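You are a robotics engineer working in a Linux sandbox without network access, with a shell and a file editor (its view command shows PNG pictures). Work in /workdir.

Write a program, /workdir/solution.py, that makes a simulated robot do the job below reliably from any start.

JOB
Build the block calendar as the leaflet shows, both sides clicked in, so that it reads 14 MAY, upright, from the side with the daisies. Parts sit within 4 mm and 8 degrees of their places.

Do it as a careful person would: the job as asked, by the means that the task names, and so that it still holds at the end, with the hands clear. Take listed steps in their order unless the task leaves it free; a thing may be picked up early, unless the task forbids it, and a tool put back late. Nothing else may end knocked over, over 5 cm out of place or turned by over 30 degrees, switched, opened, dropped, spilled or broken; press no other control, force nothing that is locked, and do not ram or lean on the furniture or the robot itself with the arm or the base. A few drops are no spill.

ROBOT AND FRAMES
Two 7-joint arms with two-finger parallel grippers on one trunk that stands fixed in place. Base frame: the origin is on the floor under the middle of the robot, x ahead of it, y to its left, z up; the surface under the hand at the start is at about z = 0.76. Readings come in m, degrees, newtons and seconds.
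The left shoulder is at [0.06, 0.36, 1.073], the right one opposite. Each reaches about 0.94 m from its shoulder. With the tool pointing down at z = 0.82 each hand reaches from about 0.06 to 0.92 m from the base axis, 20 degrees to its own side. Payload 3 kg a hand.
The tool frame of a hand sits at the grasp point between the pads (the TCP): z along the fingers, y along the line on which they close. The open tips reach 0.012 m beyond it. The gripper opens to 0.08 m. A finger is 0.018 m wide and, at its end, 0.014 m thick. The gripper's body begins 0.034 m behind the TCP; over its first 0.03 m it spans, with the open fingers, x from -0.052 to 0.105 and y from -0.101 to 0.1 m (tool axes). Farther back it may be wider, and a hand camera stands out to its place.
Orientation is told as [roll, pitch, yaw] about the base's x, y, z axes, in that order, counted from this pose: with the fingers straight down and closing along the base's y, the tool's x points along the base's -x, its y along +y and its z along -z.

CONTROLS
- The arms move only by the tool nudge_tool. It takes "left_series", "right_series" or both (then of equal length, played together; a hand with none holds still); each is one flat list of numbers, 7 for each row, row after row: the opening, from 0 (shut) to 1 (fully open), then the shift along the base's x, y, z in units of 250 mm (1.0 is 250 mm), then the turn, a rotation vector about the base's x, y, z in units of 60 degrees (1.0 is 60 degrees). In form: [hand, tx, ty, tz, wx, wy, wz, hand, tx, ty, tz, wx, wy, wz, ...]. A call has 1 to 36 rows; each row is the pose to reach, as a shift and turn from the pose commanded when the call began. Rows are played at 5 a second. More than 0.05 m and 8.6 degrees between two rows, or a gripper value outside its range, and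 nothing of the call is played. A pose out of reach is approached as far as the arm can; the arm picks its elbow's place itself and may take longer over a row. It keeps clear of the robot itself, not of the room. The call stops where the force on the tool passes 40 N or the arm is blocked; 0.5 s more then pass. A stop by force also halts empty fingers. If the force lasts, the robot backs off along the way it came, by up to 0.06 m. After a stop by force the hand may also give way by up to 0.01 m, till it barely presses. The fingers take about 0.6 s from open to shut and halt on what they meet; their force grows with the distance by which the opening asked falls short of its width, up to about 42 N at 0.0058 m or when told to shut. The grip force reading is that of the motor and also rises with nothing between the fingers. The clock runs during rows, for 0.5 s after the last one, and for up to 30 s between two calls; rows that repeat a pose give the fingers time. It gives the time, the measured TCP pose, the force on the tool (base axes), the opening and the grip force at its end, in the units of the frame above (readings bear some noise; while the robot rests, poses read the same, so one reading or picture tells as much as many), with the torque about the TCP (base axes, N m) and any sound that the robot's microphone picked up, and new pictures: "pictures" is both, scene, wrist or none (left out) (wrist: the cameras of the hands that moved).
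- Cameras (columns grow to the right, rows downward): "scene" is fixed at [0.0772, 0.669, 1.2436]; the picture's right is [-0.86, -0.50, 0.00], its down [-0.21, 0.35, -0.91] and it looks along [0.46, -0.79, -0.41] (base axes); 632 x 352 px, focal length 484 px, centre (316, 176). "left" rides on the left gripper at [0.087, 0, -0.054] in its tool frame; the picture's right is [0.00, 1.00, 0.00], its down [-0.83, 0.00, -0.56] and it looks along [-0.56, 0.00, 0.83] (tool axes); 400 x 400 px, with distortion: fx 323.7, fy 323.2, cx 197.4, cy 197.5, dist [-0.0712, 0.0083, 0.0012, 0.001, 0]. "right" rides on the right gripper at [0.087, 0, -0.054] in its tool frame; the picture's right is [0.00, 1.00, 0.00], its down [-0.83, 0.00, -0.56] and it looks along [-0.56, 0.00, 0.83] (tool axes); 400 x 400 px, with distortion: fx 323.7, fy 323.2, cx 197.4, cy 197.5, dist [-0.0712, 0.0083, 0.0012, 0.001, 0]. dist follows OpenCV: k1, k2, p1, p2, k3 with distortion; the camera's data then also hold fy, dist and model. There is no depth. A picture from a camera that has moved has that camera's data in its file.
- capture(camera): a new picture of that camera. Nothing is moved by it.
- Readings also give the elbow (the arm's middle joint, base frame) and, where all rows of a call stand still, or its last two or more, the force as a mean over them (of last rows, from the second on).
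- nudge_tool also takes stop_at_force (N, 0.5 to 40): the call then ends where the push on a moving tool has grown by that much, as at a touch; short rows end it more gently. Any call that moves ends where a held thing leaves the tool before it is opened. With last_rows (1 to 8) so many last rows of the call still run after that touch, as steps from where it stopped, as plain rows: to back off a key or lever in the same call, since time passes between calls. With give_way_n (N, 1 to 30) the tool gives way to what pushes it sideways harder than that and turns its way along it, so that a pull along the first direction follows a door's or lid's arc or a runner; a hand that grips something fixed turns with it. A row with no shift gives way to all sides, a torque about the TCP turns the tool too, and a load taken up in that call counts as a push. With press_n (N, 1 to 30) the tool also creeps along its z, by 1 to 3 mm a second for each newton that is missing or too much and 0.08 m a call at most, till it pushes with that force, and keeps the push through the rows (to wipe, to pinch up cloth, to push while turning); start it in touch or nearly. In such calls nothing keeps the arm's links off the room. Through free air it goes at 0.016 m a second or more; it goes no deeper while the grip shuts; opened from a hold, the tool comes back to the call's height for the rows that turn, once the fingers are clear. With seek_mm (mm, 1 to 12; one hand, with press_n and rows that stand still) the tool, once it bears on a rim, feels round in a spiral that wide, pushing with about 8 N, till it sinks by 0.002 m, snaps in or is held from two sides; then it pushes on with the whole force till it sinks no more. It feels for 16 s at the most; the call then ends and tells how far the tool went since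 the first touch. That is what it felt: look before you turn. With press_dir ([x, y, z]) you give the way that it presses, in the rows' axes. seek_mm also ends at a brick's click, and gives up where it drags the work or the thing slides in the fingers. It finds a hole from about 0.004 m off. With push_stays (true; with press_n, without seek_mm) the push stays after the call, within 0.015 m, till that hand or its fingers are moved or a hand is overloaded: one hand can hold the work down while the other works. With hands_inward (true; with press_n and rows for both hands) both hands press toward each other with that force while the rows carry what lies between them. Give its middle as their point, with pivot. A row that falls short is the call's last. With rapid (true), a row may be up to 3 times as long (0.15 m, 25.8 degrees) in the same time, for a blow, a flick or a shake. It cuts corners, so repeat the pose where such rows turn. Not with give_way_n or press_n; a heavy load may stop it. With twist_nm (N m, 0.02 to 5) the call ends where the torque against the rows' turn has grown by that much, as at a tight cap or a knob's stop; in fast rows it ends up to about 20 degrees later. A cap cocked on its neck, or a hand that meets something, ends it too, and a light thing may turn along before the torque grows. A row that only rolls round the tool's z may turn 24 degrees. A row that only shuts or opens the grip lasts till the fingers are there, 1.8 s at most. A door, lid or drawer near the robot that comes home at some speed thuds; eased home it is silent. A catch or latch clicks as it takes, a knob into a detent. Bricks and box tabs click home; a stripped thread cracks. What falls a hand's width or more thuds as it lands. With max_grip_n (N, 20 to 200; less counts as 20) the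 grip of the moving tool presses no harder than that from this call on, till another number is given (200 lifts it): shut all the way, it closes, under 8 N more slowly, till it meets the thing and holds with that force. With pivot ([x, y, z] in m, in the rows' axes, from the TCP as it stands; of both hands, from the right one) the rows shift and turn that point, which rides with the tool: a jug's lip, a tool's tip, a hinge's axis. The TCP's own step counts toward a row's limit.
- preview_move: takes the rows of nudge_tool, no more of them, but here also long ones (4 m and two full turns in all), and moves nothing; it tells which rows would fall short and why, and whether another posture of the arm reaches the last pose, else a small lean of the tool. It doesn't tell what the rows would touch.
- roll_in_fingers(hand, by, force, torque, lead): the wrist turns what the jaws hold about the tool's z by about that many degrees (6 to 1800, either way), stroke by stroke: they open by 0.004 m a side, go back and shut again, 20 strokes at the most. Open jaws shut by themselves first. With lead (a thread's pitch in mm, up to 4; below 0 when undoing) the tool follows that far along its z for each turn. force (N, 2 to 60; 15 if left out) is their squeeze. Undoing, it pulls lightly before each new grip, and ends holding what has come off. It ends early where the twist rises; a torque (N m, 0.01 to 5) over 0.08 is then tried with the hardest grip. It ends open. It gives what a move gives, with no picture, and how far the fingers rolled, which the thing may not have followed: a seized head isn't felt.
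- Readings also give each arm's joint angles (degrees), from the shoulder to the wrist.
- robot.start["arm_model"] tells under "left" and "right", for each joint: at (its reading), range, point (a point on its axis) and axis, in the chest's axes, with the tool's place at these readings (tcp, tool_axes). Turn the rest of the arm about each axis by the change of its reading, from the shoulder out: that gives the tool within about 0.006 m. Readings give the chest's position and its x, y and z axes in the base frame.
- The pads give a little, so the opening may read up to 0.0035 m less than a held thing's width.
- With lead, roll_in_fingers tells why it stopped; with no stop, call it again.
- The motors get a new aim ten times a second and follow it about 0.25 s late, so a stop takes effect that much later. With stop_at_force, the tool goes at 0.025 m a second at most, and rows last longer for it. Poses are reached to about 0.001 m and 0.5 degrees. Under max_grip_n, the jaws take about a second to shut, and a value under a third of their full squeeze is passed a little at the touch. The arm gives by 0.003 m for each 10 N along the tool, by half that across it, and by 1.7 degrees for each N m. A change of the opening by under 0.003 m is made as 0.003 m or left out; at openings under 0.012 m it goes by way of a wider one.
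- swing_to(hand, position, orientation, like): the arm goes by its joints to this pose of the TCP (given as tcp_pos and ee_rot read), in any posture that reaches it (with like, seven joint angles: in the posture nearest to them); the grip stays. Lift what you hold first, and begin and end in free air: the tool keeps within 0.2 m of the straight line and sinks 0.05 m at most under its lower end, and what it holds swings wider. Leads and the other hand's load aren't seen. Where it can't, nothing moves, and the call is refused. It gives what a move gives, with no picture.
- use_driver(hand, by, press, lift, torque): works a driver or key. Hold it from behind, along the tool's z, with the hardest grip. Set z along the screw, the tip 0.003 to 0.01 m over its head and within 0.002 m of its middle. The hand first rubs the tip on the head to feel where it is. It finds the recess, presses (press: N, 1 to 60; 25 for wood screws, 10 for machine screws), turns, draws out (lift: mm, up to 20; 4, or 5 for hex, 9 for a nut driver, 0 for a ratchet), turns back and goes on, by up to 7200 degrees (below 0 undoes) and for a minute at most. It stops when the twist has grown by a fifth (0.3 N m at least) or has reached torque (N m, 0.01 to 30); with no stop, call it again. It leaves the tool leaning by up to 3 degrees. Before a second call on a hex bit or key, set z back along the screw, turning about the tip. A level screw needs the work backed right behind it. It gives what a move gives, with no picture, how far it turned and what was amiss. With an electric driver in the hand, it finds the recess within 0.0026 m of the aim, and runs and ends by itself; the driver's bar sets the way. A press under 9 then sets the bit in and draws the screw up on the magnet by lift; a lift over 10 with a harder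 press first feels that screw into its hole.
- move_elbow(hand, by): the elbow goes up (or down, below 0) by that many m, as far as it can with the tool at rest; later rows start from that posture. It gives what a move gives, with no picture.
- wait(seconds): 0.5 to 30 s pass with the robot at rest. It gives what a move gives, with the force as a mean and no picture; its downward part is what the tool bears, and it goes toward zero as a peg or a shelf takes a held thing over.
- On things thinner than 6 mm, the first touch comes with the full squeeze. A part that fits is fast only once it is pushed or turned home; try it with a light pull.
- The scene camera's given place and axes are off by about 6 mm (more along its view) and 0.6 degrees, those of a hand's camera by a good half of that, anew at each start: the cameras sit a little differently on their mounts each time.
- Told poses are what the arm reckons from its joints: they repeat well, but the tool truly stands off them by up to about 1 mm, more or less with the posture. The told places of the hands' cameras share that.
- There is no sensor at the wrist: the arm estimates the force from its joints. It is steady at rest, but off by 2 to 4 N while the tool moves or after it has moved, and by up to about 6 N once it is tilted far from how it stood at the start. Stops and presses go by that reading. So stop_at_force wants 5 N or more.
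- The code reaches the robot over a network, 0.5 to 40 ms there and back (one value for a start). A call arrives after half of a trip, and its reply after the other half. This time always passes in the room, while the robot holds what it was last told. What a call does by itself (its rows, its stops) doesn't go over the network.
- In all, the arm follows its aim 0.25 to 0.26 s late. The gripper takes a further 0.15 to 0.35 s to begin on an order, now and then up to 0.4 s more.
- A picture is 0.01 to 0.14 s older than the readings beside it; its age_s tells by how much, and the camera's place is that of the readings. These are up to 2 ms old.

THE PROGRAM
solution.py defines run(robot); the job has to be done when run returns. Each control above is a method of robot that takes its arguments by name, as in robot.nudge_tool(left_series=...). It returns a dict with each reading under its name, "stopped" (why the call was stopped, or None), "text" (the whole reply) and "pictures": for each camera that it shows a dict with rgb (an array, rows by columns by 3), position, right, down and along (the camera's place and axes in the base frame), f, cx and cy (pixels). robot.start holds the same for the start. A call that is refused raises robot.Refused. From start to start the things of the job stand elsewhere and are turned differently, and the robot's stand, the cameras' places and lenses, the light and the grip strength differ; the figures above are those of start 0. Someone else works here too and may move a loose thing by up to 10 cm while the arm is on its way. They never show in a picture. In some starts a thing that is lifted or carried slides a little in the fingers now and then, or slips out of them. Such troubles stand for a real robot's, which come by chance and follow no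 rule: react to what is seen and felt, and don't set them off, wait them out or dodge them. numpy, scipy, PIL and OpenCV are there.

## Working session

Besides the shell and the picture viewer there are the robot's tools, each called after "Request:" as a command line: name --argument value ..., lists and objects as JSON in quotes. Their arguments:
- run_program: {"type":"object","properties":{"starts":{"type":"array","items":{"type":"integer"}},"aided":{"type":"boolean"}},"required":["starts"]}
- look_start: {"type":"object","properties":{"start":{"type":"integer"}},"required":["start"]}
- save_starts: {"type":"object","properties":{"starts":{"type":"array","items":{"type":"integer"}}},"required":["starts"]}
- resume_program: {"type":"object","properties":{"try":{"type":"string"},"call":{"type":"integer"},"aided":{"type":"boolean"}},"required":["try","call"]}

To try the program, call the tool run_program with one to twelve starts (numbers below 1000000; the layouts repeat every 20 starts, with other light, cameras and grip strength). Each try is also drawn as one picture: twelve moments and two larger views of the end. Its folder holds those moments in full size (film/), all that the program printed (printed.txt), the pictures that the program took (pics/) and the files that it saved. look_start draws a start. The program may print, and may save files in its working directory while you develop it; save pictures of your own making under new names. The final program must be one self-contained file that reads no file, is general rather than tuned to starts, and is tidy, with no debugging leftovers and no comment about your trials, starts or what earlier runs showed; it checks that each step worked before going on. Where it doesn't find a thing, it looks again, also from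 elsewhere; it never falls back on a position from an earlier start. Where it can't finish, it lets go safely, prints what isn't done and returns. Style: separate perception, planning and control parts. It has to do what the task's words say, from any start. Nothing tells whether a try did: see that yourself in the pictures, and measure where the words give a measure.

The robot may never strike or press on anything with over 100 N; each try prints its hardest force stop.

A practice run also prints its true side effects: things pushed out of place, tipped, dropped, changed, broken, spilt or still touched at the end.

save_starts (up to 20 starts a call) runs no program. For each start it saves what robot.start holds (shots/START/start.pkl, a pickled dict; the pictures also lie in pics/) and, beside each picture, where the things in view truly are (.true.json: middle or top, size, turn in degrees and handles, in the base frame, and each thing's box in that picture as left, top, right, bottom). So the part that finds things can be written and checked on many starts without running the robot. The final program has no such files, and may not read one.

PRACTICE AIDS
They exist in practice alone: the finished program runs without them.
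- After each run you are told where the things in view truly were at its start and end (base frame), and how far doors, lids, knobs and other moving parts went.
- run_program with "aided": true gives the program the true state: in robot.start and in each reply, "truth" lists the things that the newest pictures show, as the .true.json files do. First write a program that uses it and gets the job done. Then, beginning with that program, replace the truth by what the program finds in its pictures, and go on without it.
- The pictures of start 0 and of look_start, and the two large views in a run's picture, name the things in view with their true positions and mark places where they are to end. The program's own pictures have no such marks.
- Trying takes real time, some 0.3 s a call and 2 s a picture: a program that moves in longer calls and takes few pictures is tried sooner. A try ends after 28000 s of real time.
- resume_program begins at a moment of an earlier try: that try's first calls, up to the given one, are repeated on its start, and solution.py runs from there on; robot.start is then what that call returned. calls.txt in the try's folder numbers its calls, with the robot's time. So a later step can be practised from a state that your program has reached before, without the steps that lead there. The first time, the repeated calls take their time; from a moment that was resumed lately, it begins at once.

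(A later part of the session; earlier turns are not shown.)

```bash
cd /workdir; cat src/60_job.py; cat dev/tr.py dev/mk.sh dev/trace.py dev/ed.py
```

```text
# ======================================================================================
# Job
# ======================================================================================

class Builder:
    """Does the leaflet's steps in order, and takes up again whatever didn't come off."""

    ROUNDS = 60
    SETBACKS = 12
    TOLERANCE = (2.5 * MM, 4.0)

    def __init__(self, robot):
        self.cell = Cell(robot)
        self.clicked = set()
        self.mishaps = collections.defaultdict(list)
        self.setbacks = collections.Counter()

    @property
    def scene(self):
        return self.cell.scene

    def missing(self):
        return [part for part in STEPS if self.scene is None or part not in self.scene.built]

    def build(self):
        self.cell.survey()
        for _ in range(self.ROUNDS):
            part = next(iter(self.missing()), None)
            try:
                if part is not None:
                    self.advance(part)
                elif self.inspect():
                    return
            except Setback as setback:
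                print(f"Trying again: {setback}.")
                self.setbacks[part] += 1
                if self.setbacks[part] > self.SETBACKS:
                    raise
                self.free_hands()
        raise Setback("it takes too many goes")

    def sits(self, part):
        twist = self.scene.misplacement(part)
        return (np.linalg.norm(twist[:3]) < self.TOLERANCE[0]
                and np.degrees(np.linalg.norm(twist[3:])) < self.TOLERANCE[1]
                and (part.shape is not SIDE or part in self.clicked))

    def ready_to_push(self, part):
        """Tells whether a bar lies on the plinth, the right way round and in line with its place."""
        x, y, z, *spin = self.scene.misplacement(part)
        inside = part.place[1, 3] + y > -17 * MM
        return (part.shape is BAR and y < 0 and abs(z) < 2 * MM
                and abs(x) < (2.5 if inside else 0.8) * MM and part.place[1, 3] + y > -34 * MM
                and np.degrees(np.linalg.norm(spin)) < (20 if inside else 5))

    def advance(self, part):
        """Looks at the part and does the one thing that brings it nearer to its place."""
        cell, scene = self.cell, self.scene
        cell.locate(part)
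        if self.sits(part):
            scene.built.append(part)
            print(f"The {part.name} is in its place.")
        elif self.ready_to_push(part):
            self.push(part)
        elif (other := in_the_way(part, scene, cell.hands)) is not None:
            cell.locate(other)
            self.transfer(other, self.planner(other).aside())
        else:
            self.transfer(part, self.planner(part).onward())

    def planner(self, part):
        return TransferPlanner(part, self.scene, self.cell.hands, self.mishaps[part])

    def transfer(self, part, options):
        if not options:
            raise Setback(f"there is no way to move the {part.name}")
        hand, grasp, width, target, final = options[0]
        attempt = (hand, self.scene.poses[part] @ grasp)
        try:
            self.pick(hand, part, grasp, width)
            self.put(hand, target, final)
        except Setback:
            self.mishaps[part].append(attempt)
            raise

    def pick(self, hand, part, grasp, width):
        cell, scene = self.cell, self.scene
        planned = scene.poses[part]
        cell.move(hand, shifted(planned @ grasp, HOVER * EZ))
        picture = hand.look()
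        if part not in cell.observe([picture], part):
            raise Setback(f"the {part.name} isn't where it was")
        cell.reads(part, [picture])
        distance, angle = distance_and_angle(planned, scene.poses[part])
        if distance > 8 * MM or angle > 8:
            raise Setback(f"the {part.name} isn't where it was")
        tool = scene.poses[part] @ grasp
        gap = widest_gap(tool, width, scene.obstacles([part]))
        if gap is None:
            raise Setback(f"there is no room for the fingers at the {part.name}")

        hand.set_gap(gap)
        if hand.feel(shifted(tool, 0.75 * HOVER * EZ), tool):
            hand.rise()
            raise Setback(f"the hand touched something above the {part.name}")
        hand.set_gap(0)
        if not -3.5 * MM < hand.gap - width < 1.5 * MM:
            hand.set_gap(max(gap, hand.gap + SLACK))
            hand.rise()
            raise Setback(f"the fingers didn't close on the {part.name}")
        hand.load = Load(part, inverse(grasp), width)
        hand.rise(lift_over(part, scene.poses[part], scene.things([part])))
        hand.check_hold()

    def measure_load(self, hand):
        """Sees how the part sits in the fingers. Tells whether the picture shows the calendar."""
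        cell, scene, part = self.cell, self.scene, hand.load.part
        hand.check_hold()
        picture = hand.look()
        sighting = track_load(part, picture.tool @ hand.load.pose, picture, scene)
        if sighting.support < SEEN:
            raise Setback(f"the {part.name} doesn't sit in the fingers as it should")
        hand.load = hand.load._replace(pose=inverse(picture.tool) @ sighting.pose)
        scene.poses[part] = sighting.pose
        return PLINTH in cell.observe([picture])

    def destination(self, part, planned):
        """The pose in which to let the part go in the calendar, as the calendar now stands."""
        scene = self.scene
        target = part.nearest_variant(scene.set_down(part), planned)
        if part.shape is CUBE:
            shift = -0.3 * MM if part is PINK_CUBE else (scene.misplacement(PINK_CUBE)[0] - 1 * MM) / 2
            target = shifted(target, scene.poses[PLINTH][:3, 0] * shift)
        return target

    def put(self, hand, target, final):
        cell, scene, part = self.cell, self.scene, hand.load.part
        for attempt in range(4):
            lift = lift_over(part, target, scene.things([part])) * EZ
            cell.move(hand, shifted(target @ inverse(hand.load.pose), lift))
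            calendar_seen = self.measure_load(hand)
            if final and not calendar_seen:
                cell.locate_calendar()
                target = self.destination(part, target)
                continue
            if final:
                target = self.destination(part, target)
            tool = target @ inverse(hand.load.pose)
            if not fits(hand, tool, hand.load.width + SLACK, scene.obstacles([part])):
                raise Setback(f"the hand has no room to set the {part.name} down")
            if distance_and_angle(hand.aim, shifted(tool, lift)) > (6 * MM, 0):
                continue
            if self.lower(hand, tool, lift, final, attempt):
                self.let_go(hand)
                return
            hand.rise(lift[2])
        raise Setback(f"the {part.name} doesn't go down into its place")

    def lower(self, hand, tool, lift, final, attempt):
        """Brings the held part down. Tells whether it arrived."""
        part, clicks = hand.load.part, hand.clicks
        way = [shifted(tool, lift - 3 * MM * EZ), shifted(tool, -0.5 * MM * EZ)]
        if final and part is PINK_CUBE:
            inward = 2.5 * MM * self.scene.poses[PLINTH][:3, 0]
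            way[:1] = [shifted(way[0], inward), shifted(tool, inward + 4 * MM * EZ),
                       shifted(tool, 3 * MM * EZ)]
        hand.feel(*way, stride=3.5 * MM)
        hand.check_hold()

        def height():
            return hand.tool[2, 3] - tool[2, 3]

        if final and part.shape is SIDE:
            for force in (12, 18):
                if 7 * MM < height() < 12 * MM:
                    hand.press(force)
            if 7 * MM < height() < 12 * MM:
                hand.seek()
            for force in (27, 36):
                if height() < 7 * MM and hand.clicks == clicks:
                    hand.press(force)
            if hand.clicks > clicks:
                self.clicked.add(part)
            return part in self.clicked
        if 5 * MM < height() < 15 * MM and (part.shape is SIDE or (part is ROOF and attempt)):
            hand.seek()
        return height() < 1.5 * MM

    def let_go(self, hand):
        part, scene = hand.load.part, self.scene
        scene.poses[part] = scene.settled(part, hand.tool @ hand.load.pose)
        gap = widest_gap(hand.aim, hand.load.width, scene.obstacles([part]))
        hand.set_gap(gap or hand.load.width + SLACK)
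        hand.load = None
        hand.rise()
        hand.set_gap(WIDEST_GAP)

    def push(self, part):
        """Pushes a bar from in front of the sides back into its place."""
        cell, scene = self.cell, self.scene
        plan = plan_push(part, scene, cell.hands)
        if plan is None:
            raise Setback(f"there is no room to push the {part.name}")
        hand = plan.hand
        cell.move(hand, shifted(push_ends(part, scene, plan.tool)[0], HOVER * EZ))
        if not {part, PLINTH} <= cell.observe([hand.look()], part):
            raise Setback(f"the {part.name} isn't where it was")
        if not self.ready_to_push(part):
            return
        start, end = push_ends(part, scene, plan.tool)
        hand.set_gap(plan.gap)
        touched = hand.feel(shifted(start, 0.75 * HOVER * EZ), start)
        if not touched:
            hand.feel(end, stride=3 * MM)
            scene.poses[part] = part.nearest_variant(scene.place(part), scene.poses[part])
            hand.glide(shifted(hand.aim, -2 * MM * scene.poses[PLINTH][:3, 1]))
        hand.rise()
        hand.set_gap(WIDEST_GAP)
        if touched:
            raise Setback(f"the hand touched something in front of the {part.name}")

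    def inspect(self):
        """Looks the finished calendar over from the daisies. What is amiss is to be done again."""
        cell, scene = self.cell, self.scene
        pictures = []
        for _ in range(3):
            pictures.append(cell.look_at_front(pictures))
            if PLINTH not in cell.observe(pictures[-1:]):
                cell.locate_calendar()
                pictures = []
                continue
            amiss = [part for part in STEPS if not self.looks_right(part, pictures)]
            if not amiss:
                return True
        if pictures:
            del scene.built[scene.built.index(amiss[0]):]
            scene.read.difference_update(amiss)
        raise Setback("the calendar doesn't look as the leaflet shows")

    def looks_right(self, part, pictures):
        """Tells whether the part is in its place and reads right, as far as it shows at all."""
        scene = self.scene
        if part in (GREEN_BAR, ORANGE_BAR):
            return True
        sighting = track(part, scene.poses[part], pictures, scene)
        if sighting.support < SEEN or sighting.colour < 0.3:
            return False
        scene.poses[part] = sighting.pose
        blockers = view_blockers(scene, [part])
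        return self.sits(part) and all(
            sum(mark_evidence(part.shape, sighting.pose, mark, picture, blockers)
                for picture in pictures) > 0 for mark in part.marks[:1])

    def free_hands(self):
        """Sets down what a hand still holds, or notes that it is gone."""
        scene = self.scene
        for hand in self.cell.hands:
            if hand.lost_load:
                scene.forget(hand.load.part)
                hand.load = None
            if hand.load:
                scene.poses[hand.load.part] = hand.aim @ hand.load.pose
                self.put(hand, plan_put_down(hand, scene), False)
            if hand.opening < WIDEST_GAP:
                hand.set_gap(WIDEST_GAP)

    def finish(self):
        """Leaves both hands empty and out of the way."""
        if self.scene is not None:
            self.free_hands()
            for hand in (self.cell.active, self.cell.other(self.cell.active)):
                self.cell.park(hand)


def run(robot):
    builder = Builder(robot)
    try:
        builder.build()
        print("The calendar is built and reads 14 MAY.")
    except Setback as setback:
        print(f"Not finished, as {setback}. Not in place: "
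              + ", ".join(part.name for part in builder.missing()) + ".")
    builder.finish()
#!/usr/bin/env python3
"""compact view of a trace: tr.py RUN [from [to]] [-a]"""
import sys,re,glob
a=[x for x in sys.argv[1:] if x[0]!='-']; run=glob.glob('/workdir/runs/'+a[0]+'/trace.txt')[0] if a[0]!='tmp' else '/tmp/trace.txt'
lo=int(a[1]) if len(a)>1 else 0; hi=int(a[2]) if len(a)>2 else 10**9
for l in open(run):
    n=int(re.match(r'\[(\d+)',l)[1]); l=re.sub(r' \d+s\]',']',l.rstrip(),count=1)
    if not lo<=n<=hi: continue
    m=re.search(r' s(\d\.\d+) c(\d\.\d+)',l)
    if '-a' not in sys.argv:
        if m and 'track_load' not in l and float(m[1])>.72 and float(m[2])>.6:
            d=re.search(r' d (.*)',l)
            if 'search' in l and n<46 or d and max(abs(float(v)) for v in d[1].split())<2.5: continue
        if 'feel' in l and 'False' in l or 'set_gap' in l or 'is in its' in l: continue
        if 'read_marks' in l and float(l.split('lead ')[1].split()[0])>.25: continue
    print(l[:150])
cd /workdir; python3 dev/build.py dev/logrobot.py dev/trace.py && python3 -m pyflakes solution.py 2>/dev/null | head; python3 -c "import ast;ast.parse(open('/workdir/solution.py').read())"
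_run=run
def _f(tw): return ' '.join('%.1f'%v for v in np.r_[tw[:3]*1000,np.degrees(tw[3:])])
def run(robot):
    replay=type(robot).__name__=='Replay'
    if not replay: robot=LogRobot(robot)
    out=open('trace.txt' if not replay else '/tmp/trace.txt','w')
    import builtins
    def P(*a): builtins.print('[%d %.0fs]'%(robot.n,robot.t),*a,file=out,flush=True)
    globals()['TRACE']=P
    import builtins
    def pr(*a):
        P('>>',*a)
        if 'is in its place' not in a[0]: builtins.print('[%d]'%robot.n,*a)
    globals()['print']=pr
    def wrap(owner,name,show):
        old=getattr(owner,name) if not isinstance(owner,dict) else owner[name]
        def new(*a,**k):
            r=old(*a,**k); s=show(r,*a,**k)
            if s: P(name,s)
            return r
        if isinstance(owner,dict): owner[name]=new
        else: setattr(owner,name,new)
    g=globals(); S=lambda s:'s%.2f c%.2f v%.2f n%.0f'%(s.support,s.colour,s.in_view,s.length)
    wrap(g,'track',lambda r,p,guess,*a: r.in_view>.3 and (p is g.get('WANTED') or r.in_view>.8 and r.merit<.6) and '%s %s d %s'%(p.name,S(r),_f(twist_between(guess,r.pose))))
    wrap(g,'track_calendar',lambda r,pics,sc: r.in_view>.3 and '%s d %s'%(S(r),_f(twist_between(sc.poses[PLINTH],r.pose))))
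    wrap(g,'track_load',lambda r,p,guess,pic,sc:'%s %s d(tool) %s'%(p.name,S(r),_f(twist_between(inverse(pic.tool)@guess,inverse(pic.tool)@r.pose))))
    wrap(g,'search',lambda r,p,*a: r.merit>.3 and '%s %s at %s'%(p.name,S(r),r.pose[:3,3].round(3)))
    wrap(g,'read_marks',lambda r,p,f,*a:'%s lead %.2f turned %.0f'%(p.name,r[1],distance_and_angle(f,r[0])[1]))
    wrap(Mount,'calibrate',lambda r,m,*a:'%s %s'%(r is not None,_f(twist_between(np.eye(4),m.correction))))
    wrap(Builder,'sits',lambda r,b,p:'%s %s off %s'%(p.name,r,_f(b.scene.misplacement(p))))
    wrap(Hand,'feel',lambda r,h,*a,**k:'%s %s z %.4f err %s F %s %s'%(h.name,r,h.tool[2,3],_f(twist_between(a[-1],h.tool)),h.reply[h.name+'_force'],h.reply.get('heard','')))
    wrap(Hand,'seek',lambda r,h,*a,**k:'%s %s z %.4f F %s %s %s'%(a,k,h.tool[2,3],h.reply[h.name+'_force'],h.reply.get('heard',''),(h.reply['stopped'] or '')[:90]))
    wrap(Hand,'_call',lambda r,h,fr,**k:(not r) and 'press_n' not in k and 'was asked' not in str(h.reply['stopped']) and '%s %s | %s q %s'%(h.name,(h.reply['stopped'] or 'short')[:110],_f(twist_between(fr[-1],h.tool)),h.reply[h.name+'_joint angles']))
    wrap(Hand,'set_gap',lambda r,h,gap: gap==0 and '%s %.1f %.0fN q %s'%(h.name,h.gap*1000,h.reply[h.name+'_grasp_force'],np.round(h.reply[h.name+'_joint angles'])))
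    oldo=Cell.observe
    def observe(c,pics,wanted=None): g['WANTED']=wanted; return oldo(c,pics,wanted)
    Cell.observe=observe
    wrap(Builder,'looks_right',lambda r,b,p,pics: '%s %s %s'%(p.name,r,[round(mark_evidence(p.shape,b.scene.poses[p],m,q,view_blockers(b.scene,[p])),2) for m in p.marks[:1] for q in pics]))
    old=Builder.transfer
    def transfer(b,part,options):
        if options:
            t=options[0]; d=lambda T:'%s yaw %.0f tilt %.0f'%(T[:3,3].round(3),np.degrees(tool_yaw(T)),np.degrees(np.arccos(-T[2,2])))
            P('TRANSFER',part.name,t.hand.name,'w%.0f'%(t.width*1000),(t.grasp[:3,3]*1000).round(0),d(b.scene.poses[part]@t.grasp),'->',d(t.target@t.grasp),t.final)
        return old(b,part,options)
    Builder.transfer=transfer
    oldi=Builder.__init__
    def init(b,r): oldi(b,r); g['BUILDER']=b
    Builder.__init__=init
    _run(robot)
def sub(path,*pairs):
    path='/workdir/src/'+[f for f in __import__('os').listdir('/workdir/src') if f.startswith(path)][0] if not path.startswith(('/','dev')) else path
    s=open(path).read()
    for a,b in zip(pairs[::2],pairs[1::2]):
        assert s.count(a)==1,(path,s.count(a),a[:70])
        s=s.replace(a,b)
    open(path,'w').write(s)
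def swap(path,start,end,new):
    """replace from the line that starts with `start` up to (not including) `end` (None = end of file)"""
    path='/workdir/src/'+[f for f in __import__('os').listdir('/workdir/src') if f.startswith(path)][0]
    s=open(path).read(); assert s.count(start)==1,(path,s.count(start),start); i=s.index(start); j=len(s) if end is None else s.index(end,i+1)
    open(path,'w').write(s[:i]+new+s[j:])
```

```bash
cd /workdir; cat src/30_plan_arm.py src/32_plan_route.py src/34_plan_grasp.py
```

```text
# ======================================================================================
# Planning
# ======================================================================================

def wrapped(angle):
    """An angle in radians, brought within half a turn of zero."""
    return (angle + np.pi) % (2 * np.pi) - np.pi


def tool_yaw(frames):
    """How far each tool pose is turned about the vertical, in radians."""
    turned = frames[..., :3, :3] @ TOOL_DOWN
    return np.arctan2(turned[..., 1, 0] - turned[..., 0, 1], turned[..., 0, 0] + turned[..., 1, 1])


def tool_pose(position, yaw, lean=0.0, sway=0.0):
    """A tool that points down at a yaw, then leans about its y and sways about its x."""
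    return pose(position, turn(EZ, yaw) @ TOOL_DOWN @ turn(EY, lean) @ turn(EX, sway))


class Kinematics:
    """An arm's chain of joints. It tells what is in reach with the elbow about upright."""

    USED = np.radians([(-120, 120), (-70, 90), (-60, 60), (34, 167), (-100, 100), (-24, 165),
                       (-199, 109)])

    def __init__(self, model, chest):
        self.points = apply(chest, model["point"])
        self.axes = np.array([chest[:3, :3] @ unit(np.array(axis)) for axis in model["axis"]])
        self.rest = np.radians(model["at"])
        axes = Rotation.from_matrix(np.array(model["tool_axes"]).T).as_matrix()
        self.tool = chest @ pose(model["tcp"], axes)
        self.shoulder = self.points[0]

    def _bearing(self, frames):
        way = frames[..., :3, 3] - self.shoulder
        return np.arctan2(way[..., 1], way[..., 0])

    def wrist_yaw(self, frames):
        """The tool's yaw, counted the way round that the last joint can turn."""
        middle = (tool_yaw(self.tool) + self._bearing(frames) - self._bearing(self.tool)
                  + np.sign(self.axes[6, 2]) * (self.USED[6].mean() - self.rest[6]))
        return middle + wrapped(tool_yaw(frames) - middle)

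    def _forward(self, angles):
        """The tool's rotations, positions and Jacobians."""
        rotation = np.broadcast_to(np.eye(3), (len(angles), 3, 3))
        origin = np.zeros((len(angles), 3))
        axes, points = [], []
        for axis, point, angle in zip(self.axes, self.points, (angles - self.rest).T):
            axes.append(rotation @ axis)
            points.append(rotation @ point + origin)
            skew = np.cross(np.eye(3), axis)
            rotation = rotation @ (np.eye(3) + np.multiply.outer(np.sin(angle), skew)
                                   + np.multiply.outer(1 - np.cos(angle), skew @ skew))
            origin = points[-1] - rotation @ point
        position = rotation @ self.tool[:3, 3] + origin
        axes, points = np.stack(axes, 1), np.stack(points, 1)
        jacobian = np.concatenate([np.cross(axes, position[:, None] - points), axes], 2)
        return rotation @ self.tool[:3, :3], position, jacobian.transpose(0, 2, 1)

    def solve(self, frames):
        """The joint angles for each pose, and whether they reach it."""
        swing = self._bearing(frames) - self._bearing(self.tool)
        angles = np.tile(np.radians([0.0, 30, 0, 90, 0, 60, 0]), (len(frames), 1))
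        angles[:, 0] = self.rest[0] + self.rest[2] + np.sign(self.axes[0, 2]) * swing
        angles[:, 6] = self.rest[6] + np.sign(self.axes[6, 2]) * (
            self.wrist_yaw(frames) - tool_yaw(self.tool) - swing)
        for _ in range(9):
            rotation, position, jacobian = self._forward(angles)
            spin = np.cross(rotation, frames[:, :3, :3], axis=1).sum(2) / 2
            error = np.hstack([frames[:, :3, 3] - position, spin])
            slopes = jacobian.transpose(0, 2, 1)
            step = (slopes @ np.linalg.solve(jacobian @ slopes + 1e-5 * np.eye(6),
                                             error[..., None]))[..., 0]
            angles += step / np.maximum(np.abs(step).max(1, keepdims=True) / 0.5, 1)
        return angles, np.abs(error).max(1) < 2 * MM

    def room(self, frames):
        """By how many degrees the joints stay within their use; below 0 out of reach."""
        frames = np.asarray(frames).reshape(-1, 4, 4)
        if not len(frames):
            return np.zeros(0)
        angles, reached = self.solve(frames)
        room = np.minimum(angles - self.USED[:, 0], self.USED[:, 1] - angles)
        return np.where(reached, np.degrees(room.min(1)), -90.0)

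    def between(self, start, end, shares):
        """Poses on the straight way between two poses, turning as the wrist can."""
        ends = np.array([start, end])
        yaws = self.wrist_yaw(ends)
        spins = Rotation.from_rotvec(np.outer(yaws, EZ))
        tilts = (spins.inv() * Rotation.from_matrix(ends[:, :3, :3] @ TOOL_DOWN)).as_rotvec()
        mix = np.column_stack([1 - shares, shares])
        rotations = Rotation.from_rotvec(np.outer(mix @ yaws, EZ)) * Rotation.from_rotvec(
            mix @ tilts)
        frames = np.tile(np.eye(4), (len(shares), 1, 1))
        frames[:, :3, :3] = rotations.as_matrix() @ TOOL_DOWN
        frames[:, :3, 3] = mix @ ends[:, :3, 3]
        return frames

    def steps(self, start, end, stride, angle):
        """How many steps of at most that stride and angle the way takes."""
        ends = np.array([start, end])
        yaw = np.degrees(np.abs(np.diff(self.wrist_yaw(ends))[0]))
        own = [turn(EZ, -np.degrees(tool_yaw(frame))) @ frame[:3, :3] for frame in ends]
        lean = distance_and_angle(pose(rotation=own[0]), pose(rotation=own[1]))[1]
        length = np.linalg.norm(end[:3, 3] - start[:3, 3])
        return max(1, int(np.ceil(max(length / stride, (yaw + lean) / angle))))

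    def along(self, waypoints, stride=0.012, angle=6.0):
        """Closely spaced poses along the waypoints, without the first one."""
        legs = []
        for start, end in zip(waypoints, waypoints[1:]):
            count = self.steps(start, end, stride, angle)
            legs.append(self.between(start, end, np.arange(1, count + 1) / count))
        return np.concatenate(legs)


def plan_route(kinematics, start, goal, body, obstacles, margin=15 * MM):
    """Waypoints that take the body (boxes in the tool's frame) clear of everything, or None."""
    ends = np.array([start, goal])
    tight = np.minimum(body.clearance(ends, obstacles), margin) - 1.5 * MM
    leeway = min(0.0, kinematics.room(ends).min()) - 4
    for height, retreat in route_options(ends[:, 2, 3].max()):
        bends = [] if height is None else [
            shifted(end, (-retreat, 0, height - end[2, 3])) for end in ends]
        waypoints = [start] + [bend for bend, end in zip(bends, ends)
                               if distance_and_angle(bend, end)[0] > 2 * MM] + [goal]
        frames = kinematics.along(waypoints)
        away = np.linalg.norm(frames[:, None, :3, 3] - ends[:, :3, 3], axis=2)
        wanted = np.minimum((tight + 0.15 * away).min(1), margin)
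        if (kinematics.room(frames).min() > leeway
                and (body.clearance(frames, obstacles) >= wanted).all()):
            return waypoints
    return None


def route_options(height):
    """Straight on first; then ever higher, also drawn back toward the robot."""
    yield None, 0.0
    for rise in (0.0, 0.025, 0.05, 0.08, 0.12, 0.17, 0.23):
        for retreat in (0.0, 0.04, 0.1):
            if retreat < rise + 0.01:
                yield height + rise, retreat


def viewpoints(hand, target, distances, obstacles, leans=(-15, 0, 15, 30), sways=(0,)):
    """All tool poses in reach and clear from which the hand's camera looks at the point."""
    frames = []
    for yaw, lean, sway, distance in itertools.product(range(0, 360, 15), leans, sways, distances):
        frame = tool_pose((0, 0, 0), yaw, lean, sway)
        aimed_at = apply(frame @ hand.camera_on_tool, (0, -0.1 * distance, distance))
        frames.append(shifted(frame, target - aimed_at))
    frames = np.array(frames)
    frames = frames[hand.kinematics.room(frames) > 4]
    return frames[hand.body().clearance(frames, obstacles) > 22 * MM]


def aims_at(hand, target, distance):
    """Tells whether the hand's camera has the point well in its picture, within that distance."""
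    x, y, z = apply(inverse(hand.aim @ hand.camera_on_tool), target)
    return 0.6 * distance < z < 1.1 * distance and abs(x) < 0.3 * z and abs(y + 0.1 * z) < 0.3 * z


def effort(hand, frames):
    """About how many seconds the hand takes to each of the poses."""
    yaws = hand.kinematics.wrist_yaw(frames) - hand.kinematics.wrist_yaw(hand.aim)
    return (np.linalg.norm(frames[:, :3, 3] - hand.aim[:3, 3], axis=1) / 0.15
            + np.abs(np.degrees(yaws)) / 35)


def calibration_views(hand, target, obstacles, count=7):
    """Views of the point that differ as much as they can, in the order of the wrist's turn."""
    frames = viewpoints(hand, target, (0.16, 0.2), obstacles, (-15, 0, 25), (-20, 0, 20))
    if len(frames) < count:
        return []
    rotations = frames[:, :3, :3].reshape(-1, 9)
    chosen = [int(np.argmin(effort(hand, frames)))]
    while len(chosen) < count:
        apart = np.linalg.norm(rotations[:, None] - rotations[chosen], axis=2).min(1)
        chosen.append(int(np.argmax(apart)))
    views = frames[chosen][np.argsort(hand.kinematics.wrist_yaw(frames[chosen]))]
    return views if np.diff(effort(hand, views[[0, -1]])) > 0 else views[::-1]


HOVER = 60 * MM
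SLACK = 4 * MM

Transfer = collections.namedtuple("Transfer", "hand grasp width target final")


class Grasps:
    """The ways to hold a shape: tool poses in its frame, with their widths and drawbacks."""

    LEANS = (0, 8, -8, 15, -15, 22, -22, 30, -30, 37, -37, 44, -44, 51, -51)
    OFFSETS = np.array([0, 4, -4, 8, -8, 16, -16, 26, -26, 36, -36, 46, -46]) * MM

    def __init__(self, shape):
        found = [grasp for axes in right_angle_turns() for grasp in self._entering(shape, axes)]
        tools, widths, costs = (np.array(field) for field in zip(*found))
        clear = HAND_BODY.clearance(tools, shape.blocks) > 3 * MM
        self.tools, self.widths, self.costs = tools[clear], widths[clear], costs[clear]
        self.symmetries = np.array(shape.symmetries)
        twins = (self.symmetries[:, None] @ self.tools).reshape(len(self.symmetries), -1, 16)
        self.twins = KDTree(self.tools.reshape(-1, 16)).query(twins)[1]

    def _entering(self, shape, axes):
        """The grasps that close along the axes' y and come in along their z."""
        corners = shape.corners @ axes
        length, width, depth = np.ptp(corners, axis=0)
        if width > WIDEST_GAP - 3 * MM:
            return
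        full = min(depth - 2.5 * MM, 0.42 * depth + 4.5 * MM)
        for bite, lean, offset in itertools.product(
                (full, 0.7 * full) if full > 15 * MM else (full,), self.LEANS, self.OFFSETS):
            if abs(offset) > max(length / 2 - 10 * MM, 4.5 * MM):
                continue
            sine, cosine = np.sin(np.radians(lean)), np.cos(np.radians(lean))
            tip = max(12 * cosine + 6 * abs(sine), 10 * cosine + 9 * abs(sine)) * MM
            touch = max(FINGER_REACH - bite / 2, 2 * MM)
            position = (offset - touch * sine, 0, corners[:, 2].min() + bite - tip)
            area = min(bite, 19 * MM) * min(length / 2 + 6 * MM - abs(offset), length, 18 * MM) / MM ** 2
            cost = (150 / area + abs(offset) / (16 * MM) + abs(lean) / 100 + 0.3 * (bite < full)
                    + 1.5 * (width > WIDEST_GAP - 10 * MM))
            yield pose(axes @ position, axes @ turn(EY, lean)), width, cost

    def costs_at(self, frames, hands, obstacles):
        """The cost of each grasp, by frame, hand and grasp; infinite where it won't do."""
        tools = np.asarray(frames)[:, None] @ self.tools
        costs = np.full((len(frames), len(hands), len(self.tools)), np.inf, np.float32)
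        upright = (tools[..., 2, 2] < -0.4) & (np.abs(tools[..., 2, 1]) < 0.4)
        for width in np.unique(self.widths):
            at, grasp = np.nonzero(upright & (self.widths == width))
            costs[at, :, grasp] = approach_costs(tools[at, grasp], width + SLACK, hands, obstacles)
        return costs

    def any_way_round(self, frames, hands, obstacles):
        """The frames in all turns that keep the shape, and the grasps' costs at those."""
        costs = np.concatenate([self.costs_at([frame], hands, obstacles) for frame in frames])
        return ((np.asarray(frames)[:, None] @ self.symmetries).reshape(-1, 4, 4),
                costs[:, :, self.twins].swapaxes(1, 2).reshape(-1, *costs.shape[1:]))


@functools.lru_cache
def grasps_of(shape):
    return Grasps(shape)


def grasp_costs(part, scene, hands, obstacles):
    """What it costs to take the part where it is, by hand and grasp."""
    grasps = grasps_of(part.shape)
    return grasps.costs_at([scene.poses[part]], hands, obstacles)[0] + grasps.costs


def approach_costs(tools, gap, hands, obstacles):
    """What it costs each hand to come down to each tool pose with the fingers that far apart."""
    costs = np.full((len(tools), len(hands)), np.inf)
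    fingers, index = finger_boxes(gap), np.arange(len(tools))
    space = np.full(len(tools), Boxes.FAR)
    for lift in np.linspace(0, HOVER, 4):
        raised = tools[index]
        raised[:, 2, 3] += lift
        space[index] = np.minimum(space[index], HAND_BODY.clearance(raised, obstacles))
        index = index[(space[index] > 3 * MM) & (fingers.clearance(raised, obstacles) > 1.1 * MM)]
    tools = tools[index]
    room = np.column_stack([hand.kinematics.room(tools) for hand in hands])
    cramped = finger_boxes(gap + 6 * MM).clearance(tools, obstacles) < 1.1 * MM
    lean = np.degrees(np.arccos(np.clip(-tools[:, 2, 2], -1, 1)))
    shared = cramped + (lean / 30) ** 2 + (np.maximum(12 * MM - space[index], 0) / (5 * MM)) ** 2
    costs[index] = np.where(room > 0, shared[:, None] + (np.maximum(20 - room, 0) / 12) ** 2, np.inf)
    return costs


def fits(hand, tool, gap, obstacles):
    """Tells whether the hand can still come to that pose, with less to spare than is planned."""
    return (hand.kinematics.room(tool)[0] > -4 and HAND_BODY.clearance(tool, obstacles)[0] > 1.5 * MM
            and finger_boxes(gap).clearance(tool, obstacles)[0] > 0)


def widest_gap(tool, width, obstacles):
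    """An opening with good room round a part that the hand can come down with, or None."""
    way = [shifted(tool, lift * EZ) for lift in np.linspace(0, 0.75 * HOVER, 4)]
    if HAND_BODY.clearance(way, obstacles).min() > 1.5 * MM:
        for extra, margin in ((16, 1.5), (10, 1.5), (7, 1.0), (4, 0.3)):
            gap = min(width + extra * MM, WIDEST_GAP)
            if finger_boxes(gap).clearance(way, obstacles).min() > margin * MM:
                return gap
    return None


def lift_over(part, target, things):
    """How high above the target the part is well clear of everything."""
    lifts = np.arange(24, 100, 2) * MM
    space = part.shape.blocks.clearance([shifted(target, lift * EZ) for lift in lifts], things)
    return lifts[np.argmax((space > 5 * MM) | (lifts == lifts[-1]))]


def plan_put_down(hand, scene):
    """A pose in which the hand can set down what it holds, as it holds it."""
    part = hand.load.part
    rests = np.array([rest @ same for rest in staging_poses(part, scene)
                      for same in part.shape.symmetries])
    tools = rests @ inverse(hand.load.pose)
    costs = approach_costs(tools, hand.load.width + SLACK, [hand], scene.obstacles([part]))[:, 0]
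    return rests[np.argmin(np.minimum(costs, 100 + 100 * tools[:, 2, 2]) + effort(hand, tools) / 5)]


def free_spots(part, scene, count):
    """Points on the board, apart from each other, with room for the part to be set down."""
    grid = [(x, y, 0) for x in range(-250, 251, 20) for y in range(-80, 61, 20)]
    points = apply(scene.board, np.array(grid) * MM)
    space = scene.things([part]).distances(points + 10 * MM * EZ).min(1) - part.shape.radius
    near = (scene.poses[part] + scene.poses[PLINTH])[:3, 3] / 2
    merit = np.minimum(space, 0.04) - 0.08 * np.linalg.norm(points - near, axis=1)
    spots = []
    for point in points[np.argsort(-merit)][space[np.argsort(-merit)] > 8 * MM]:
        if len(spots) < count and all(np.linalg.norm(point - spot) > 0.075 for spot in spots):
            spots.append(point)
    return spots


def staging_poses(part, scene):
    """Poses for the part to rest in between two grasps; a side may also stand in the rack."""
    shape = part.shape
    poses = [shape.resting(turn(EZ, angle) @ shape.stance, *spot[:2], scene.floor)
             for spot in free_spots(part, scene, 4) for angle in range(0, shape.period, 30)]
    if shape is SIDE:
        others = [frame[:3, 3] for other, frame in scene.poses.items() if other is not part]
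        poses += [seat for seat in scene.rack @ np.array(RACK_SEATS)
                  if np.linalg.norm(others - seat[:3, 3], axis=1).min() > 0.03]
    return poses


def tipped(part, frame, floor):
    """Poses on an edge from which the part tips into that pose when it is let go."""
    half, rotation = part.shape.half, frame[:3, :3]
    return [part.shape.resting(turn(rotation[:, axis], angle) @ rotation, *frame[:2, 3], floor)
            for axis in range(3) for angle in (-20, 20)
            if abs(rotation[2, axis]) < 0.1 and np.ptp(np.delete(half, axis)) < 1 * MM]


class TransferPlanner:
    """Finds the next move of a part toward its place: straight there or by way of the board.

    mishaps: (hand, tool pose) of earlier grasps that went wrong; others are preferred
    """

    REGRASP = 4.0

    def __init__(self, part, scene, hands, mishaps=()):
        self.part, self.scene, self.hands, self.grasps = part, scene, hands, grasps_of(part.shape)
        self.obstacles = Boxes.union([scene.obstacles([part]), scene.calendar_before(part)])
        self.take = grasp_costs(part, scene, hands, scene.obstacles([part]))
        tools = scene.poses[part] @ self.grasps.tools
        for hand, tool in mishaps:
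            alike = np.linalg.norm(tools[:, :3, :3] - tool[:3, :3], axis=(1, 2)) < 0.5
            self.take[hands.index(hand), alike] += 1.5
        self.targets = part.variants(scene.set_down(part))
        later = STEPS[STEPS.index(part):]
        in_calendar = [other for other in later if other in scene.poses
                       and scene.over_plinth(scene.poses[other][:3, 3])]
        self.put = self.grasps.costs_at(self.targets, hands, Boxes.union(
            [scene.obstacles([part] + in_calendar), scene.calendar_before(part)]))

    def onward(self):
        """The transfers that lead toward the part's place, the best one first."""
        if not np.isfinite(self.take).any() or not np.isfinite(self.put).any():
            return []
        found = self._ranked(self.take + self.put, self.targets, True)
        if not found or found[0][0] > self.take.min() + self.put.min() + self.REGRASP + 1.5:
            found += self._by_the_board(False)
        if min(found, key=lambda pair: pair[0], default=[np.inf])[0] > 14:
            found += self._by_the_board(True)
        return [transfer for _, transfer in sorted(found, key=lambda pair: pair[0])]

    def aside(self):
        """The transfers to a spot from which the part can be fetched when its turn comes."""
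        return [transfer for _, transfer in self._by_the_board(False, 50.0)]

    def _ranked(self, costs, targets, final, count=40):
        """The cheapest (cost, transfer) pairs from costs by target, hand and grasp."""
        order, ranked = np.argpartition(costs, count, axis=None)[:count], []
        for at, arm, index in zip(*np.unravel_index(order, costs.shape)):
            hand, grasp = self.hands[arm], self.grasps.tools[index]
            if np.isfinite(costs[at, arm, index]):
                tools = np.array([hand.aim, self.scene.poses[self.part] @ grasp,
                                  targets[at] @ grasp])
                turning = np.abs(np.diff(hand.kinematics.wrist_yaw(tools))) @ (0.03, 0.12)
                ranked.append((costs[at, arm, index] + turning, Transfer(
                    hand, grasp, self.grasps.widths[index], targets[at], final)))
        return sorted(ranked, key=lambda pair: pair[0])

    def _by_the_board(self, tipping, dead_end=np.inf):
        """Works back from the place, grasp by grasp, through the poses the part can rest in."""
        rests = staging_poses(self.part, self.scene)
        if not rests:
            return []
        edges = [(edge, index) for index, rest in enumerate(rests[:len(rests) // 2])
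                 for edge in tipped(self.part, rest, self.scene.floor) if tipping]
        releases, costs = self.grasps.any_way_round(
            rests + [edge for edge, _ in edges], self.hands, self.obstacles)
        turns = len(self.grasps.symmetries)
        settles = np.add.outer(np.array([*range(len(rests)), *(index for _, index in edges)])
                               * turns, np.arange(turns)).ravel()
        at_rest, to_go = costs[:len(rests) * turns], self.put.min(0)
        for _ in range(5):
            onward = np.minimum((at_rest + (self.grasps.costs + to_go)).min((1, 2)), dead_end)
            through = costs + np.float32(onward[settles, None, None] + self.REGRASP)
            to_go = np.minimum(to_go, through.min(0))
        return self._ranked(np.float32(self.take) + through, releases, False)


def in_the_way(part, scene, hands):
    """A part to be set aside before this one is fitted, or None.

    That is one that lies in the calendar too early, one that the growing calendar would hem
    in, or one that keeps the hands from this part.
    """
    later = [other for other in STEPS[STEPS.index(part) + 1:] if other in scene.poses]
    for other in reversed(later):
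        if scene.over_plinth(scene.poses[other][:3, 3]) and other not in scene.built:
            return other
    for other in later:
        if other not in scene.built and other.shape is not SIDE:
            turn_come = Boxes.union([scene.obstacles(STEPS[:STEPS.index(other) + 1]),
                                     scene.calendar_before(other)])
            then = grasp_costs(other, scene, hands, turn_come).min()
            if then > 5 and grasp_costs(other, scene, hands, scene.obstacles([other])).min() < then - 2:
                return other
    if not np.isfinite(grasp_costs(part, scene, hands, scene.obstacles([part]))).any():
        for other in later:
            if np.isfinite(grasp_costs(part, scene, hands, scene.obstacles([part, other]))).any():
                return other
    return None


Push = collections.namedtuple("Push", "hand gap tool")


def push_ends(part, scene, tool):
    """Where a push starts and ends, from the tool's pose for a bar at the plinth's middle."""
    plinth = scene.poses[PLINTH]
    corners = apply(inverse(plinth) @ scene.poses[part], BAR.corners)
    return [plinth @ shifted(tool, (corners[:, 0].mean(), y, 0))
            for y in (corners[:, 1].min() - 3 * MM, part.place[1, 3] - BAR.half[1] + 0.6 * MM)]


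def plan_push(part, scene, hands):
    """The best way to push a bar back into its place with the back of a finger, or None."""
    obstacles, options = scene.obstacles([part]), []
    for gap, yaw, lean in itertools.product((0.03, 0.05, 0.065, 0.08), (0, 180), Grasps.LEANS[:7]):
        tool = tool_pose((0, -gap / 2 - FINGER_THICKNESS, 15.5 * MM), yaw, lean)
        tool[0, 3] -= tool[0, 2] * 7 * MM
        start, end = push_ends(part, scene, tool)
        way = np.array([start, (start + end) / 2, end])
        costs = approach_costs(way, gap, hands, obstacles).max(0) + abs(lean) / 20
        options += [(cost + effort(hand, way[:1])[0] / 20, Push(hand, gap, tool))
                    for cost, hand in zip(costs, hands) if np.isfinite(cost)]
    return min(options, key=lambda option: option[0], default=(0, None))[1]
```

```bash
cd /workdir; python3 dev/tr.py 019_start19 90 190 | head -60; echo; python3 dev/tr.py 019_start1 90 190 | head -50
```

```text
[90] sits green bar False off 137.5 -60.9 -16.1 0.1 0.0 -23.8
[90] TRANSFER green bar right w12 [-1.  0.  9.] [ 0.637 -0.078  0.782] yaw 66 tilt 8 -> [0.651 0.06  0.798] yaw 90 tilt 8 True
[93] track_calendar s1.00 c0.56 v1.00 n50 d -0.4 -0.3 -0.1 0.1 -0.0 -0.2
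[101] track_load green bar s0.88 c0.95 v0.90 n19 d(tool) 0.2 0.7 1.0 0.1 -0.3 0.2
[101] track_calendar s0.79 c0.35 v1.54 n92 d 0.0 -0.5 0.1 -0.1 -0.0 0.2
[103] track_calendar s0.80 c0.58 v1.48 n89 d 0.0 -0.5 -0.2 -0.2 -0.1 0.0
[105] track_load green bar s1.00 c0.94 v0.90 n17 d(tool) 0.8 0.1 2.8 0.2 4.4 -0.3
[105] track_calendar s0.82 c0.35 v1.56 n93 d -0.0 0.0 0.3 -0.0 0.1 0.1
[109] track_load green bar s1.00 c0.96 v0.90 n17 d(tool) 0.0 -0.0 -0.0 -0.0 -0.0 -0.1
[109] track_calendar s0.79 c0.39 v1.55 n93 d 0.1 -0.4 0.5 0.1 -0.0 -0.0
[111] track_calendar s0.79 c0.56 v1.49 n89 d -0.1 -0.1 0.2 0.0 -0.0 -0.0
[113] track_load green bar s1.00 c0.95 v0.90 n17 d(tool) 0.0 0.0 0.7 -0.1 -1.0 0.0
[113] track_calendar s0.79 c0.38 v1.59 n95 d 0.2 0.0 0.1 0.1 0.1 0.0
[115] track_calendar s0.78 c0.53 v1.49 n90 d 0.2 -0.1 -0.1 -0.0 0.0 0.1
[115] >> Trying again: the green bar doesn't go down into its place.
[117] track_load green bar s1.00 c0.99 v0.90 n17 d(tool) -0.1 -0.1 -0.3 0.0 -0.5 -0.1
[124] track_calendar s0.90 c0.35 v0.84 n33 d -0.1 -0.4 0.0 0.1 0.0 -0.1
[124] sits green bar False off 150.9 -12.9 -15.8 -0.1 0.1 -31.0
[124] TRANSFER green bar left w12 [1. 0. 9.] [ 0.685 -0.09   0.782] yaw -121 tilt 8 -> [0.651 0.061 0.797] yaw -90 tilt 8 True
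[135] track_load green bar s0.96 c0.95 v0.95 n20 d(tool) -0.0 -0.2 -0.0 0.0 -0.3 0.0
[135] track_calendar s0.81 c0.38 v1.68 n101 d -0.5 0.1 0.5 -0.1 0.4 -0.2
[139] track_load green bar s0.82 c0.95 v0.95 n20 d(tool) -0.0 -0.1 0.1 0.0 -0.2 0.0
[139] track_calendar s0.76 c0.41 v1.64 n99 d -0.2 0.5 0.2 -0.1 0.1 -0.3
[143] track_load green bar s0.93 c0.95 v0.91 n19 d(tool) -0.0 -0.1 -0.1 -0.0 0.2 0.2
[143] track_calendar s0.80 c0.41 v1.69 n102 d -0.5 0.4 0.1 0.1 0.1 -0.2
[147] track_load green bar s0.83 c0.94 v0.90 n19 d(tool) -0.0 -0.0 -0.0 -0.0 0.0 0.1
[147] track_calendar s0.75 c0.40 v1.63 n98 d -0.2 0.0 0.4 0.1 0.2 -0.2
[149] >> Trying again: the green bar doesn't go down into its place.
[151] track_load green bar s0.96 c0.95 v0.95 n20 d(tool) 0.1 0.3 0.6 0.1 -0.1 -0.1
[158] sits green bar False off 189.7 -94.2 -16.4 0.1 -0.0 -0.3
[158] TRANSFER green bar left w12 [1. 0. 9.] [ 0.603 -0.129  0.782] yaw -90 tilt 8 -> [0.651 0.061 0.798] yaw -90 tilt 8 True
[168] track_load green bar s0.95 c0.95 v0.95 n20 d(tool) 0.1 -0.2 0.5 -0.0 -0.1 -0.0
[168] track_calendar s0.82 c0.41 v1.64 n99 d -0.1 0.3 0.1 0.1 -0.0 -0.2
[172] track_load green bar s1.00 c0.95 v0.95 n20 d(tool) -0.0 -0.0 0.0 -0.0 -0.0 0.1
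[172] track_calendar s0.83 c0.42 v1.71 n103 d -0.2 0.6 0.3 -0.2 0.3 -0.3
[176] track_load green bar s0.91 c0.94 v0.95 n20 d(tool) -0.0 0.0 0.0 0.0 -0.0 -0.0
[176] track_calendar s0.79 c0.41 v1.71 n103 d 0.2 0.4 -0.0 0.0 0.1 -0.2
[178] track_calendar s0.82 c0.58 v1.50 n90 d -0.2 0.0 -0.2 0.0 0.0 0.0
[180] track_load green bar s1.00 c0.94 v0.95 n20 d(tool) 0.1 -0.0 0.9 0.0 -0.3 0.1
[180] track_calendar s0.73 c0.42 v1.64 n99 d 0.4 0.5 0.3 0.1 0.2 -0.2
[182] track_calendar s0.82 c0.55 v1.53 n92 d -0.1 0.0 0.3 0.0 0.0 -0.0
[182] >> Trying again: the green bar doesn't go down into its place.
[184] track_load green bar s1.00 c0.96 v0.95 n20 d(tool) 0.0 0.0 -0.1 -0.1 0.0 -0.2
[184] search pink cube s0.59 c0.75 v0.44 n15 at [0.551 0.195 0.784]
[185] _call left stopped in row 7 (left hand): the held thing left the tool; the commanded pose is now the measured one | 2.7 1.0 10.8 0.2 0.0 0.1 q [
[185] feel left True z 0.7933 err 2.7 1.0 10.8 0.2 0.0 0.1 F [-1.4, -0.5, 0.6]
[185] >> Not finished, as the green bar slipped out of the fingers. Not in place: green bar, orange bar, yellow bar, pink cube, blue cube, roof.

[91] sits left side True off 0.3 -0.1 -0.0 -0.0 0.0 -0.0
[93] sits green bar False off 292.3 -100.5 -15.9 -0.0 0.0 16.5
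[93] TRANSFER green bar right w12 [-1.  0.  9.] [ 0.649 -0.283  0.781] yaw 106 tilt 8 -> [0.704 0.01  0.797] yaw 90 tilt 8 True
[96] track green bar s0.72 c0.74 v1.00 n23 d -0.9 0.8 0.0 -0.0 -0.0 -0.1
[96] search green bar s1.00 c0.99 v1.00 n21 at [ 0.645 -0.27   0.772]
[96] >> Trying again: the green bar isn't where it was.
[99] sits green bar False off 280.5 -104.6 -15.9 -0.1 0.1 16.4
[99] TRANSFER green bar right w12 [1. 0. 9.] [ 0.644 -0.269  0.781] yaw -74 tilt 8 -> [0.704 0.01  0.797] yaw 90 tilt 8 True
[111] track_load green bar s0.92 c0.94 v0.85 n20 d(tool) 0.1 -0.8 0.9 -0.1 -0.2 -0.2
[111] track_calendar s0.77 c0.31 v1.60 n96 d -0.2 -1.0 0.0 -0.1 0.1 -0.5
[113] track_calendar s0.82 c0.52 v1.47 n88 d -0.4 -1.0 -0.0 0.0 0.0 -0.2
[115] track_load green bar s1.00 c0.93 v0.85 n20 d(tool) 0.5 -0.1 1.8 -0.1 3.0 0.3
[115] track_calendar s0.75 c0.33 v1.52 n91 d 0.1 -0.5 0.2 -0.1 -0.0 -0.1
[117] track_calendar s0.77 c0.46 v1.47 n88 d 0.3 -0.0 -0.1 -0.0 -0.0 -0.1
[119] track_load green bar s1.00 c0.93 v0.85 n20 d(tool) 0.0 -0.0 -0.0 -0.0 0.0 -0.0
[119] track_calendar s0.74 c0.33 v1.54 n93 d -0.2 -0.1 0.3 -0.1 0.0 -0.1
[121] track_calendar s0.81 c0.45 v1.46 n88 d -0.2 0.4 0.1 -0.0 0.0 -0.0
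[123] track_load green bar s1.00 c0.93 v0.85 n20 d(tool) 0.0 0.0 0.0 0.1 0.0 -0.0
[123] track_calendar s0.78 c0.35 v1.54 n93 d -0.1 -0.7 0.0 0.0 -0.1 -0.1
[125] track_calendar s0.79 c0.60 v1.65 n99 d 0.0 -0.0 0.1 0.0 -0.0 -0.0
[125] >> Trying again: the green bar doesn't go down into its place.
[127] track_load green bar s0.98 c0.99 v0.85 n20 d(tool) 0.0 0.0 -0.0 0.0 0.1 -0.1
[134] sits green bar False off 191.0 -134.7 -15.7 0.0 0.0 -29.7
[134] TRANSFER green bar right w12 [1. 0. 9.] [ 0.615 -0.182  0.781] yaw 60 tilt 8 -> [0.705 0.008 0.797] yaw 90 tilt 8 True
[144] track_load green bar s0.88 c0.92 v0.85 n21 d(tool) -0.2 -1.3 -0.3 -0.1 0.3 0.4
[144] track_calendar s0.78 c0.36 v1.61 n96 d -1.6 0.2 0.2 -0.2 -0.0 0.2
[146] track_calendar s0.80 c0.53 v1.46 n88 d -1.4 0.2 -0.0 0.0 -0.0 0.3
[148] track_load green bar s0.94 c0.94 v0.85 n21 d(tool) 0.0 0.0 0.0 0.0 0.1 -0.1
[148] track_calendar s0.77 c0.33 v1.52 n91 d -0.2 0.0 0.2 -0.0 0.0 -0.2
[152] track_load green bar s0.90 c0.92 v0.85 n21 d(tool) -0.0 0.0 0.0 0.0 -0.0 0.0
[152] track_calendar s0.74 c0.33 v1.50 n90 d -0.3 -0.1 0.1 -0.1 -0.1 -0.0
[156] track_load green bar s0.90 c0.93 v0.85 n21 d(tool) 0.0 -0.0 -0.0 -0.0 0.1 0.1
[156] track_calendar s0.72 c0.34 v1.54 n93 d -0.1 -0.6 0.3 -0.0 -0.0 -0.0
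[158] >> Trying again: the green bar doesn't go down into its place.
[160] track_load green bar s0.87 c0.99 v0.85 n20 d(tool) 0.2 0.2 1.2 0.0 2.1 -0.1
[167] sits green bar False off 190.0 -133.9 -15.7 -0.0 -0.0 -29.6
[167] TRANSFER green bar left w12 [0. 0. 8.] [ 0.616 -0.18   0.781] yaw -120 tilt 0 -> [0.705 0.009 0.797] yaw -91 tilt 0 True
[170] track green bar s0.04 c0.02 v1.00 n22 d -2.3 1.4 -0.1 -0.0 0.0 -0.4
[170] search green bar s1.00 c1.00 v0.58 n24 at [ 0.621 -0.09   0.772]
[170] >> Trying again: the green bar isn't where it was.
[172] sits green bar False off 99.8 -128.5 -15.8 -0.0 -0.1 -28.4
[172] TRANSFER green bar left w12 [0. 0. 8.] [ 0.622 -0.09   0.781] yaw 61 tilt 0 -> [0.705 0.009 0.797] yaw -91 tilt 0 True
[184] track_load green bar s0.75 c0.98 v0.90 n18 d(tool) -0.2 -0.8 0.1 0.0 -1.7 -0.1
```

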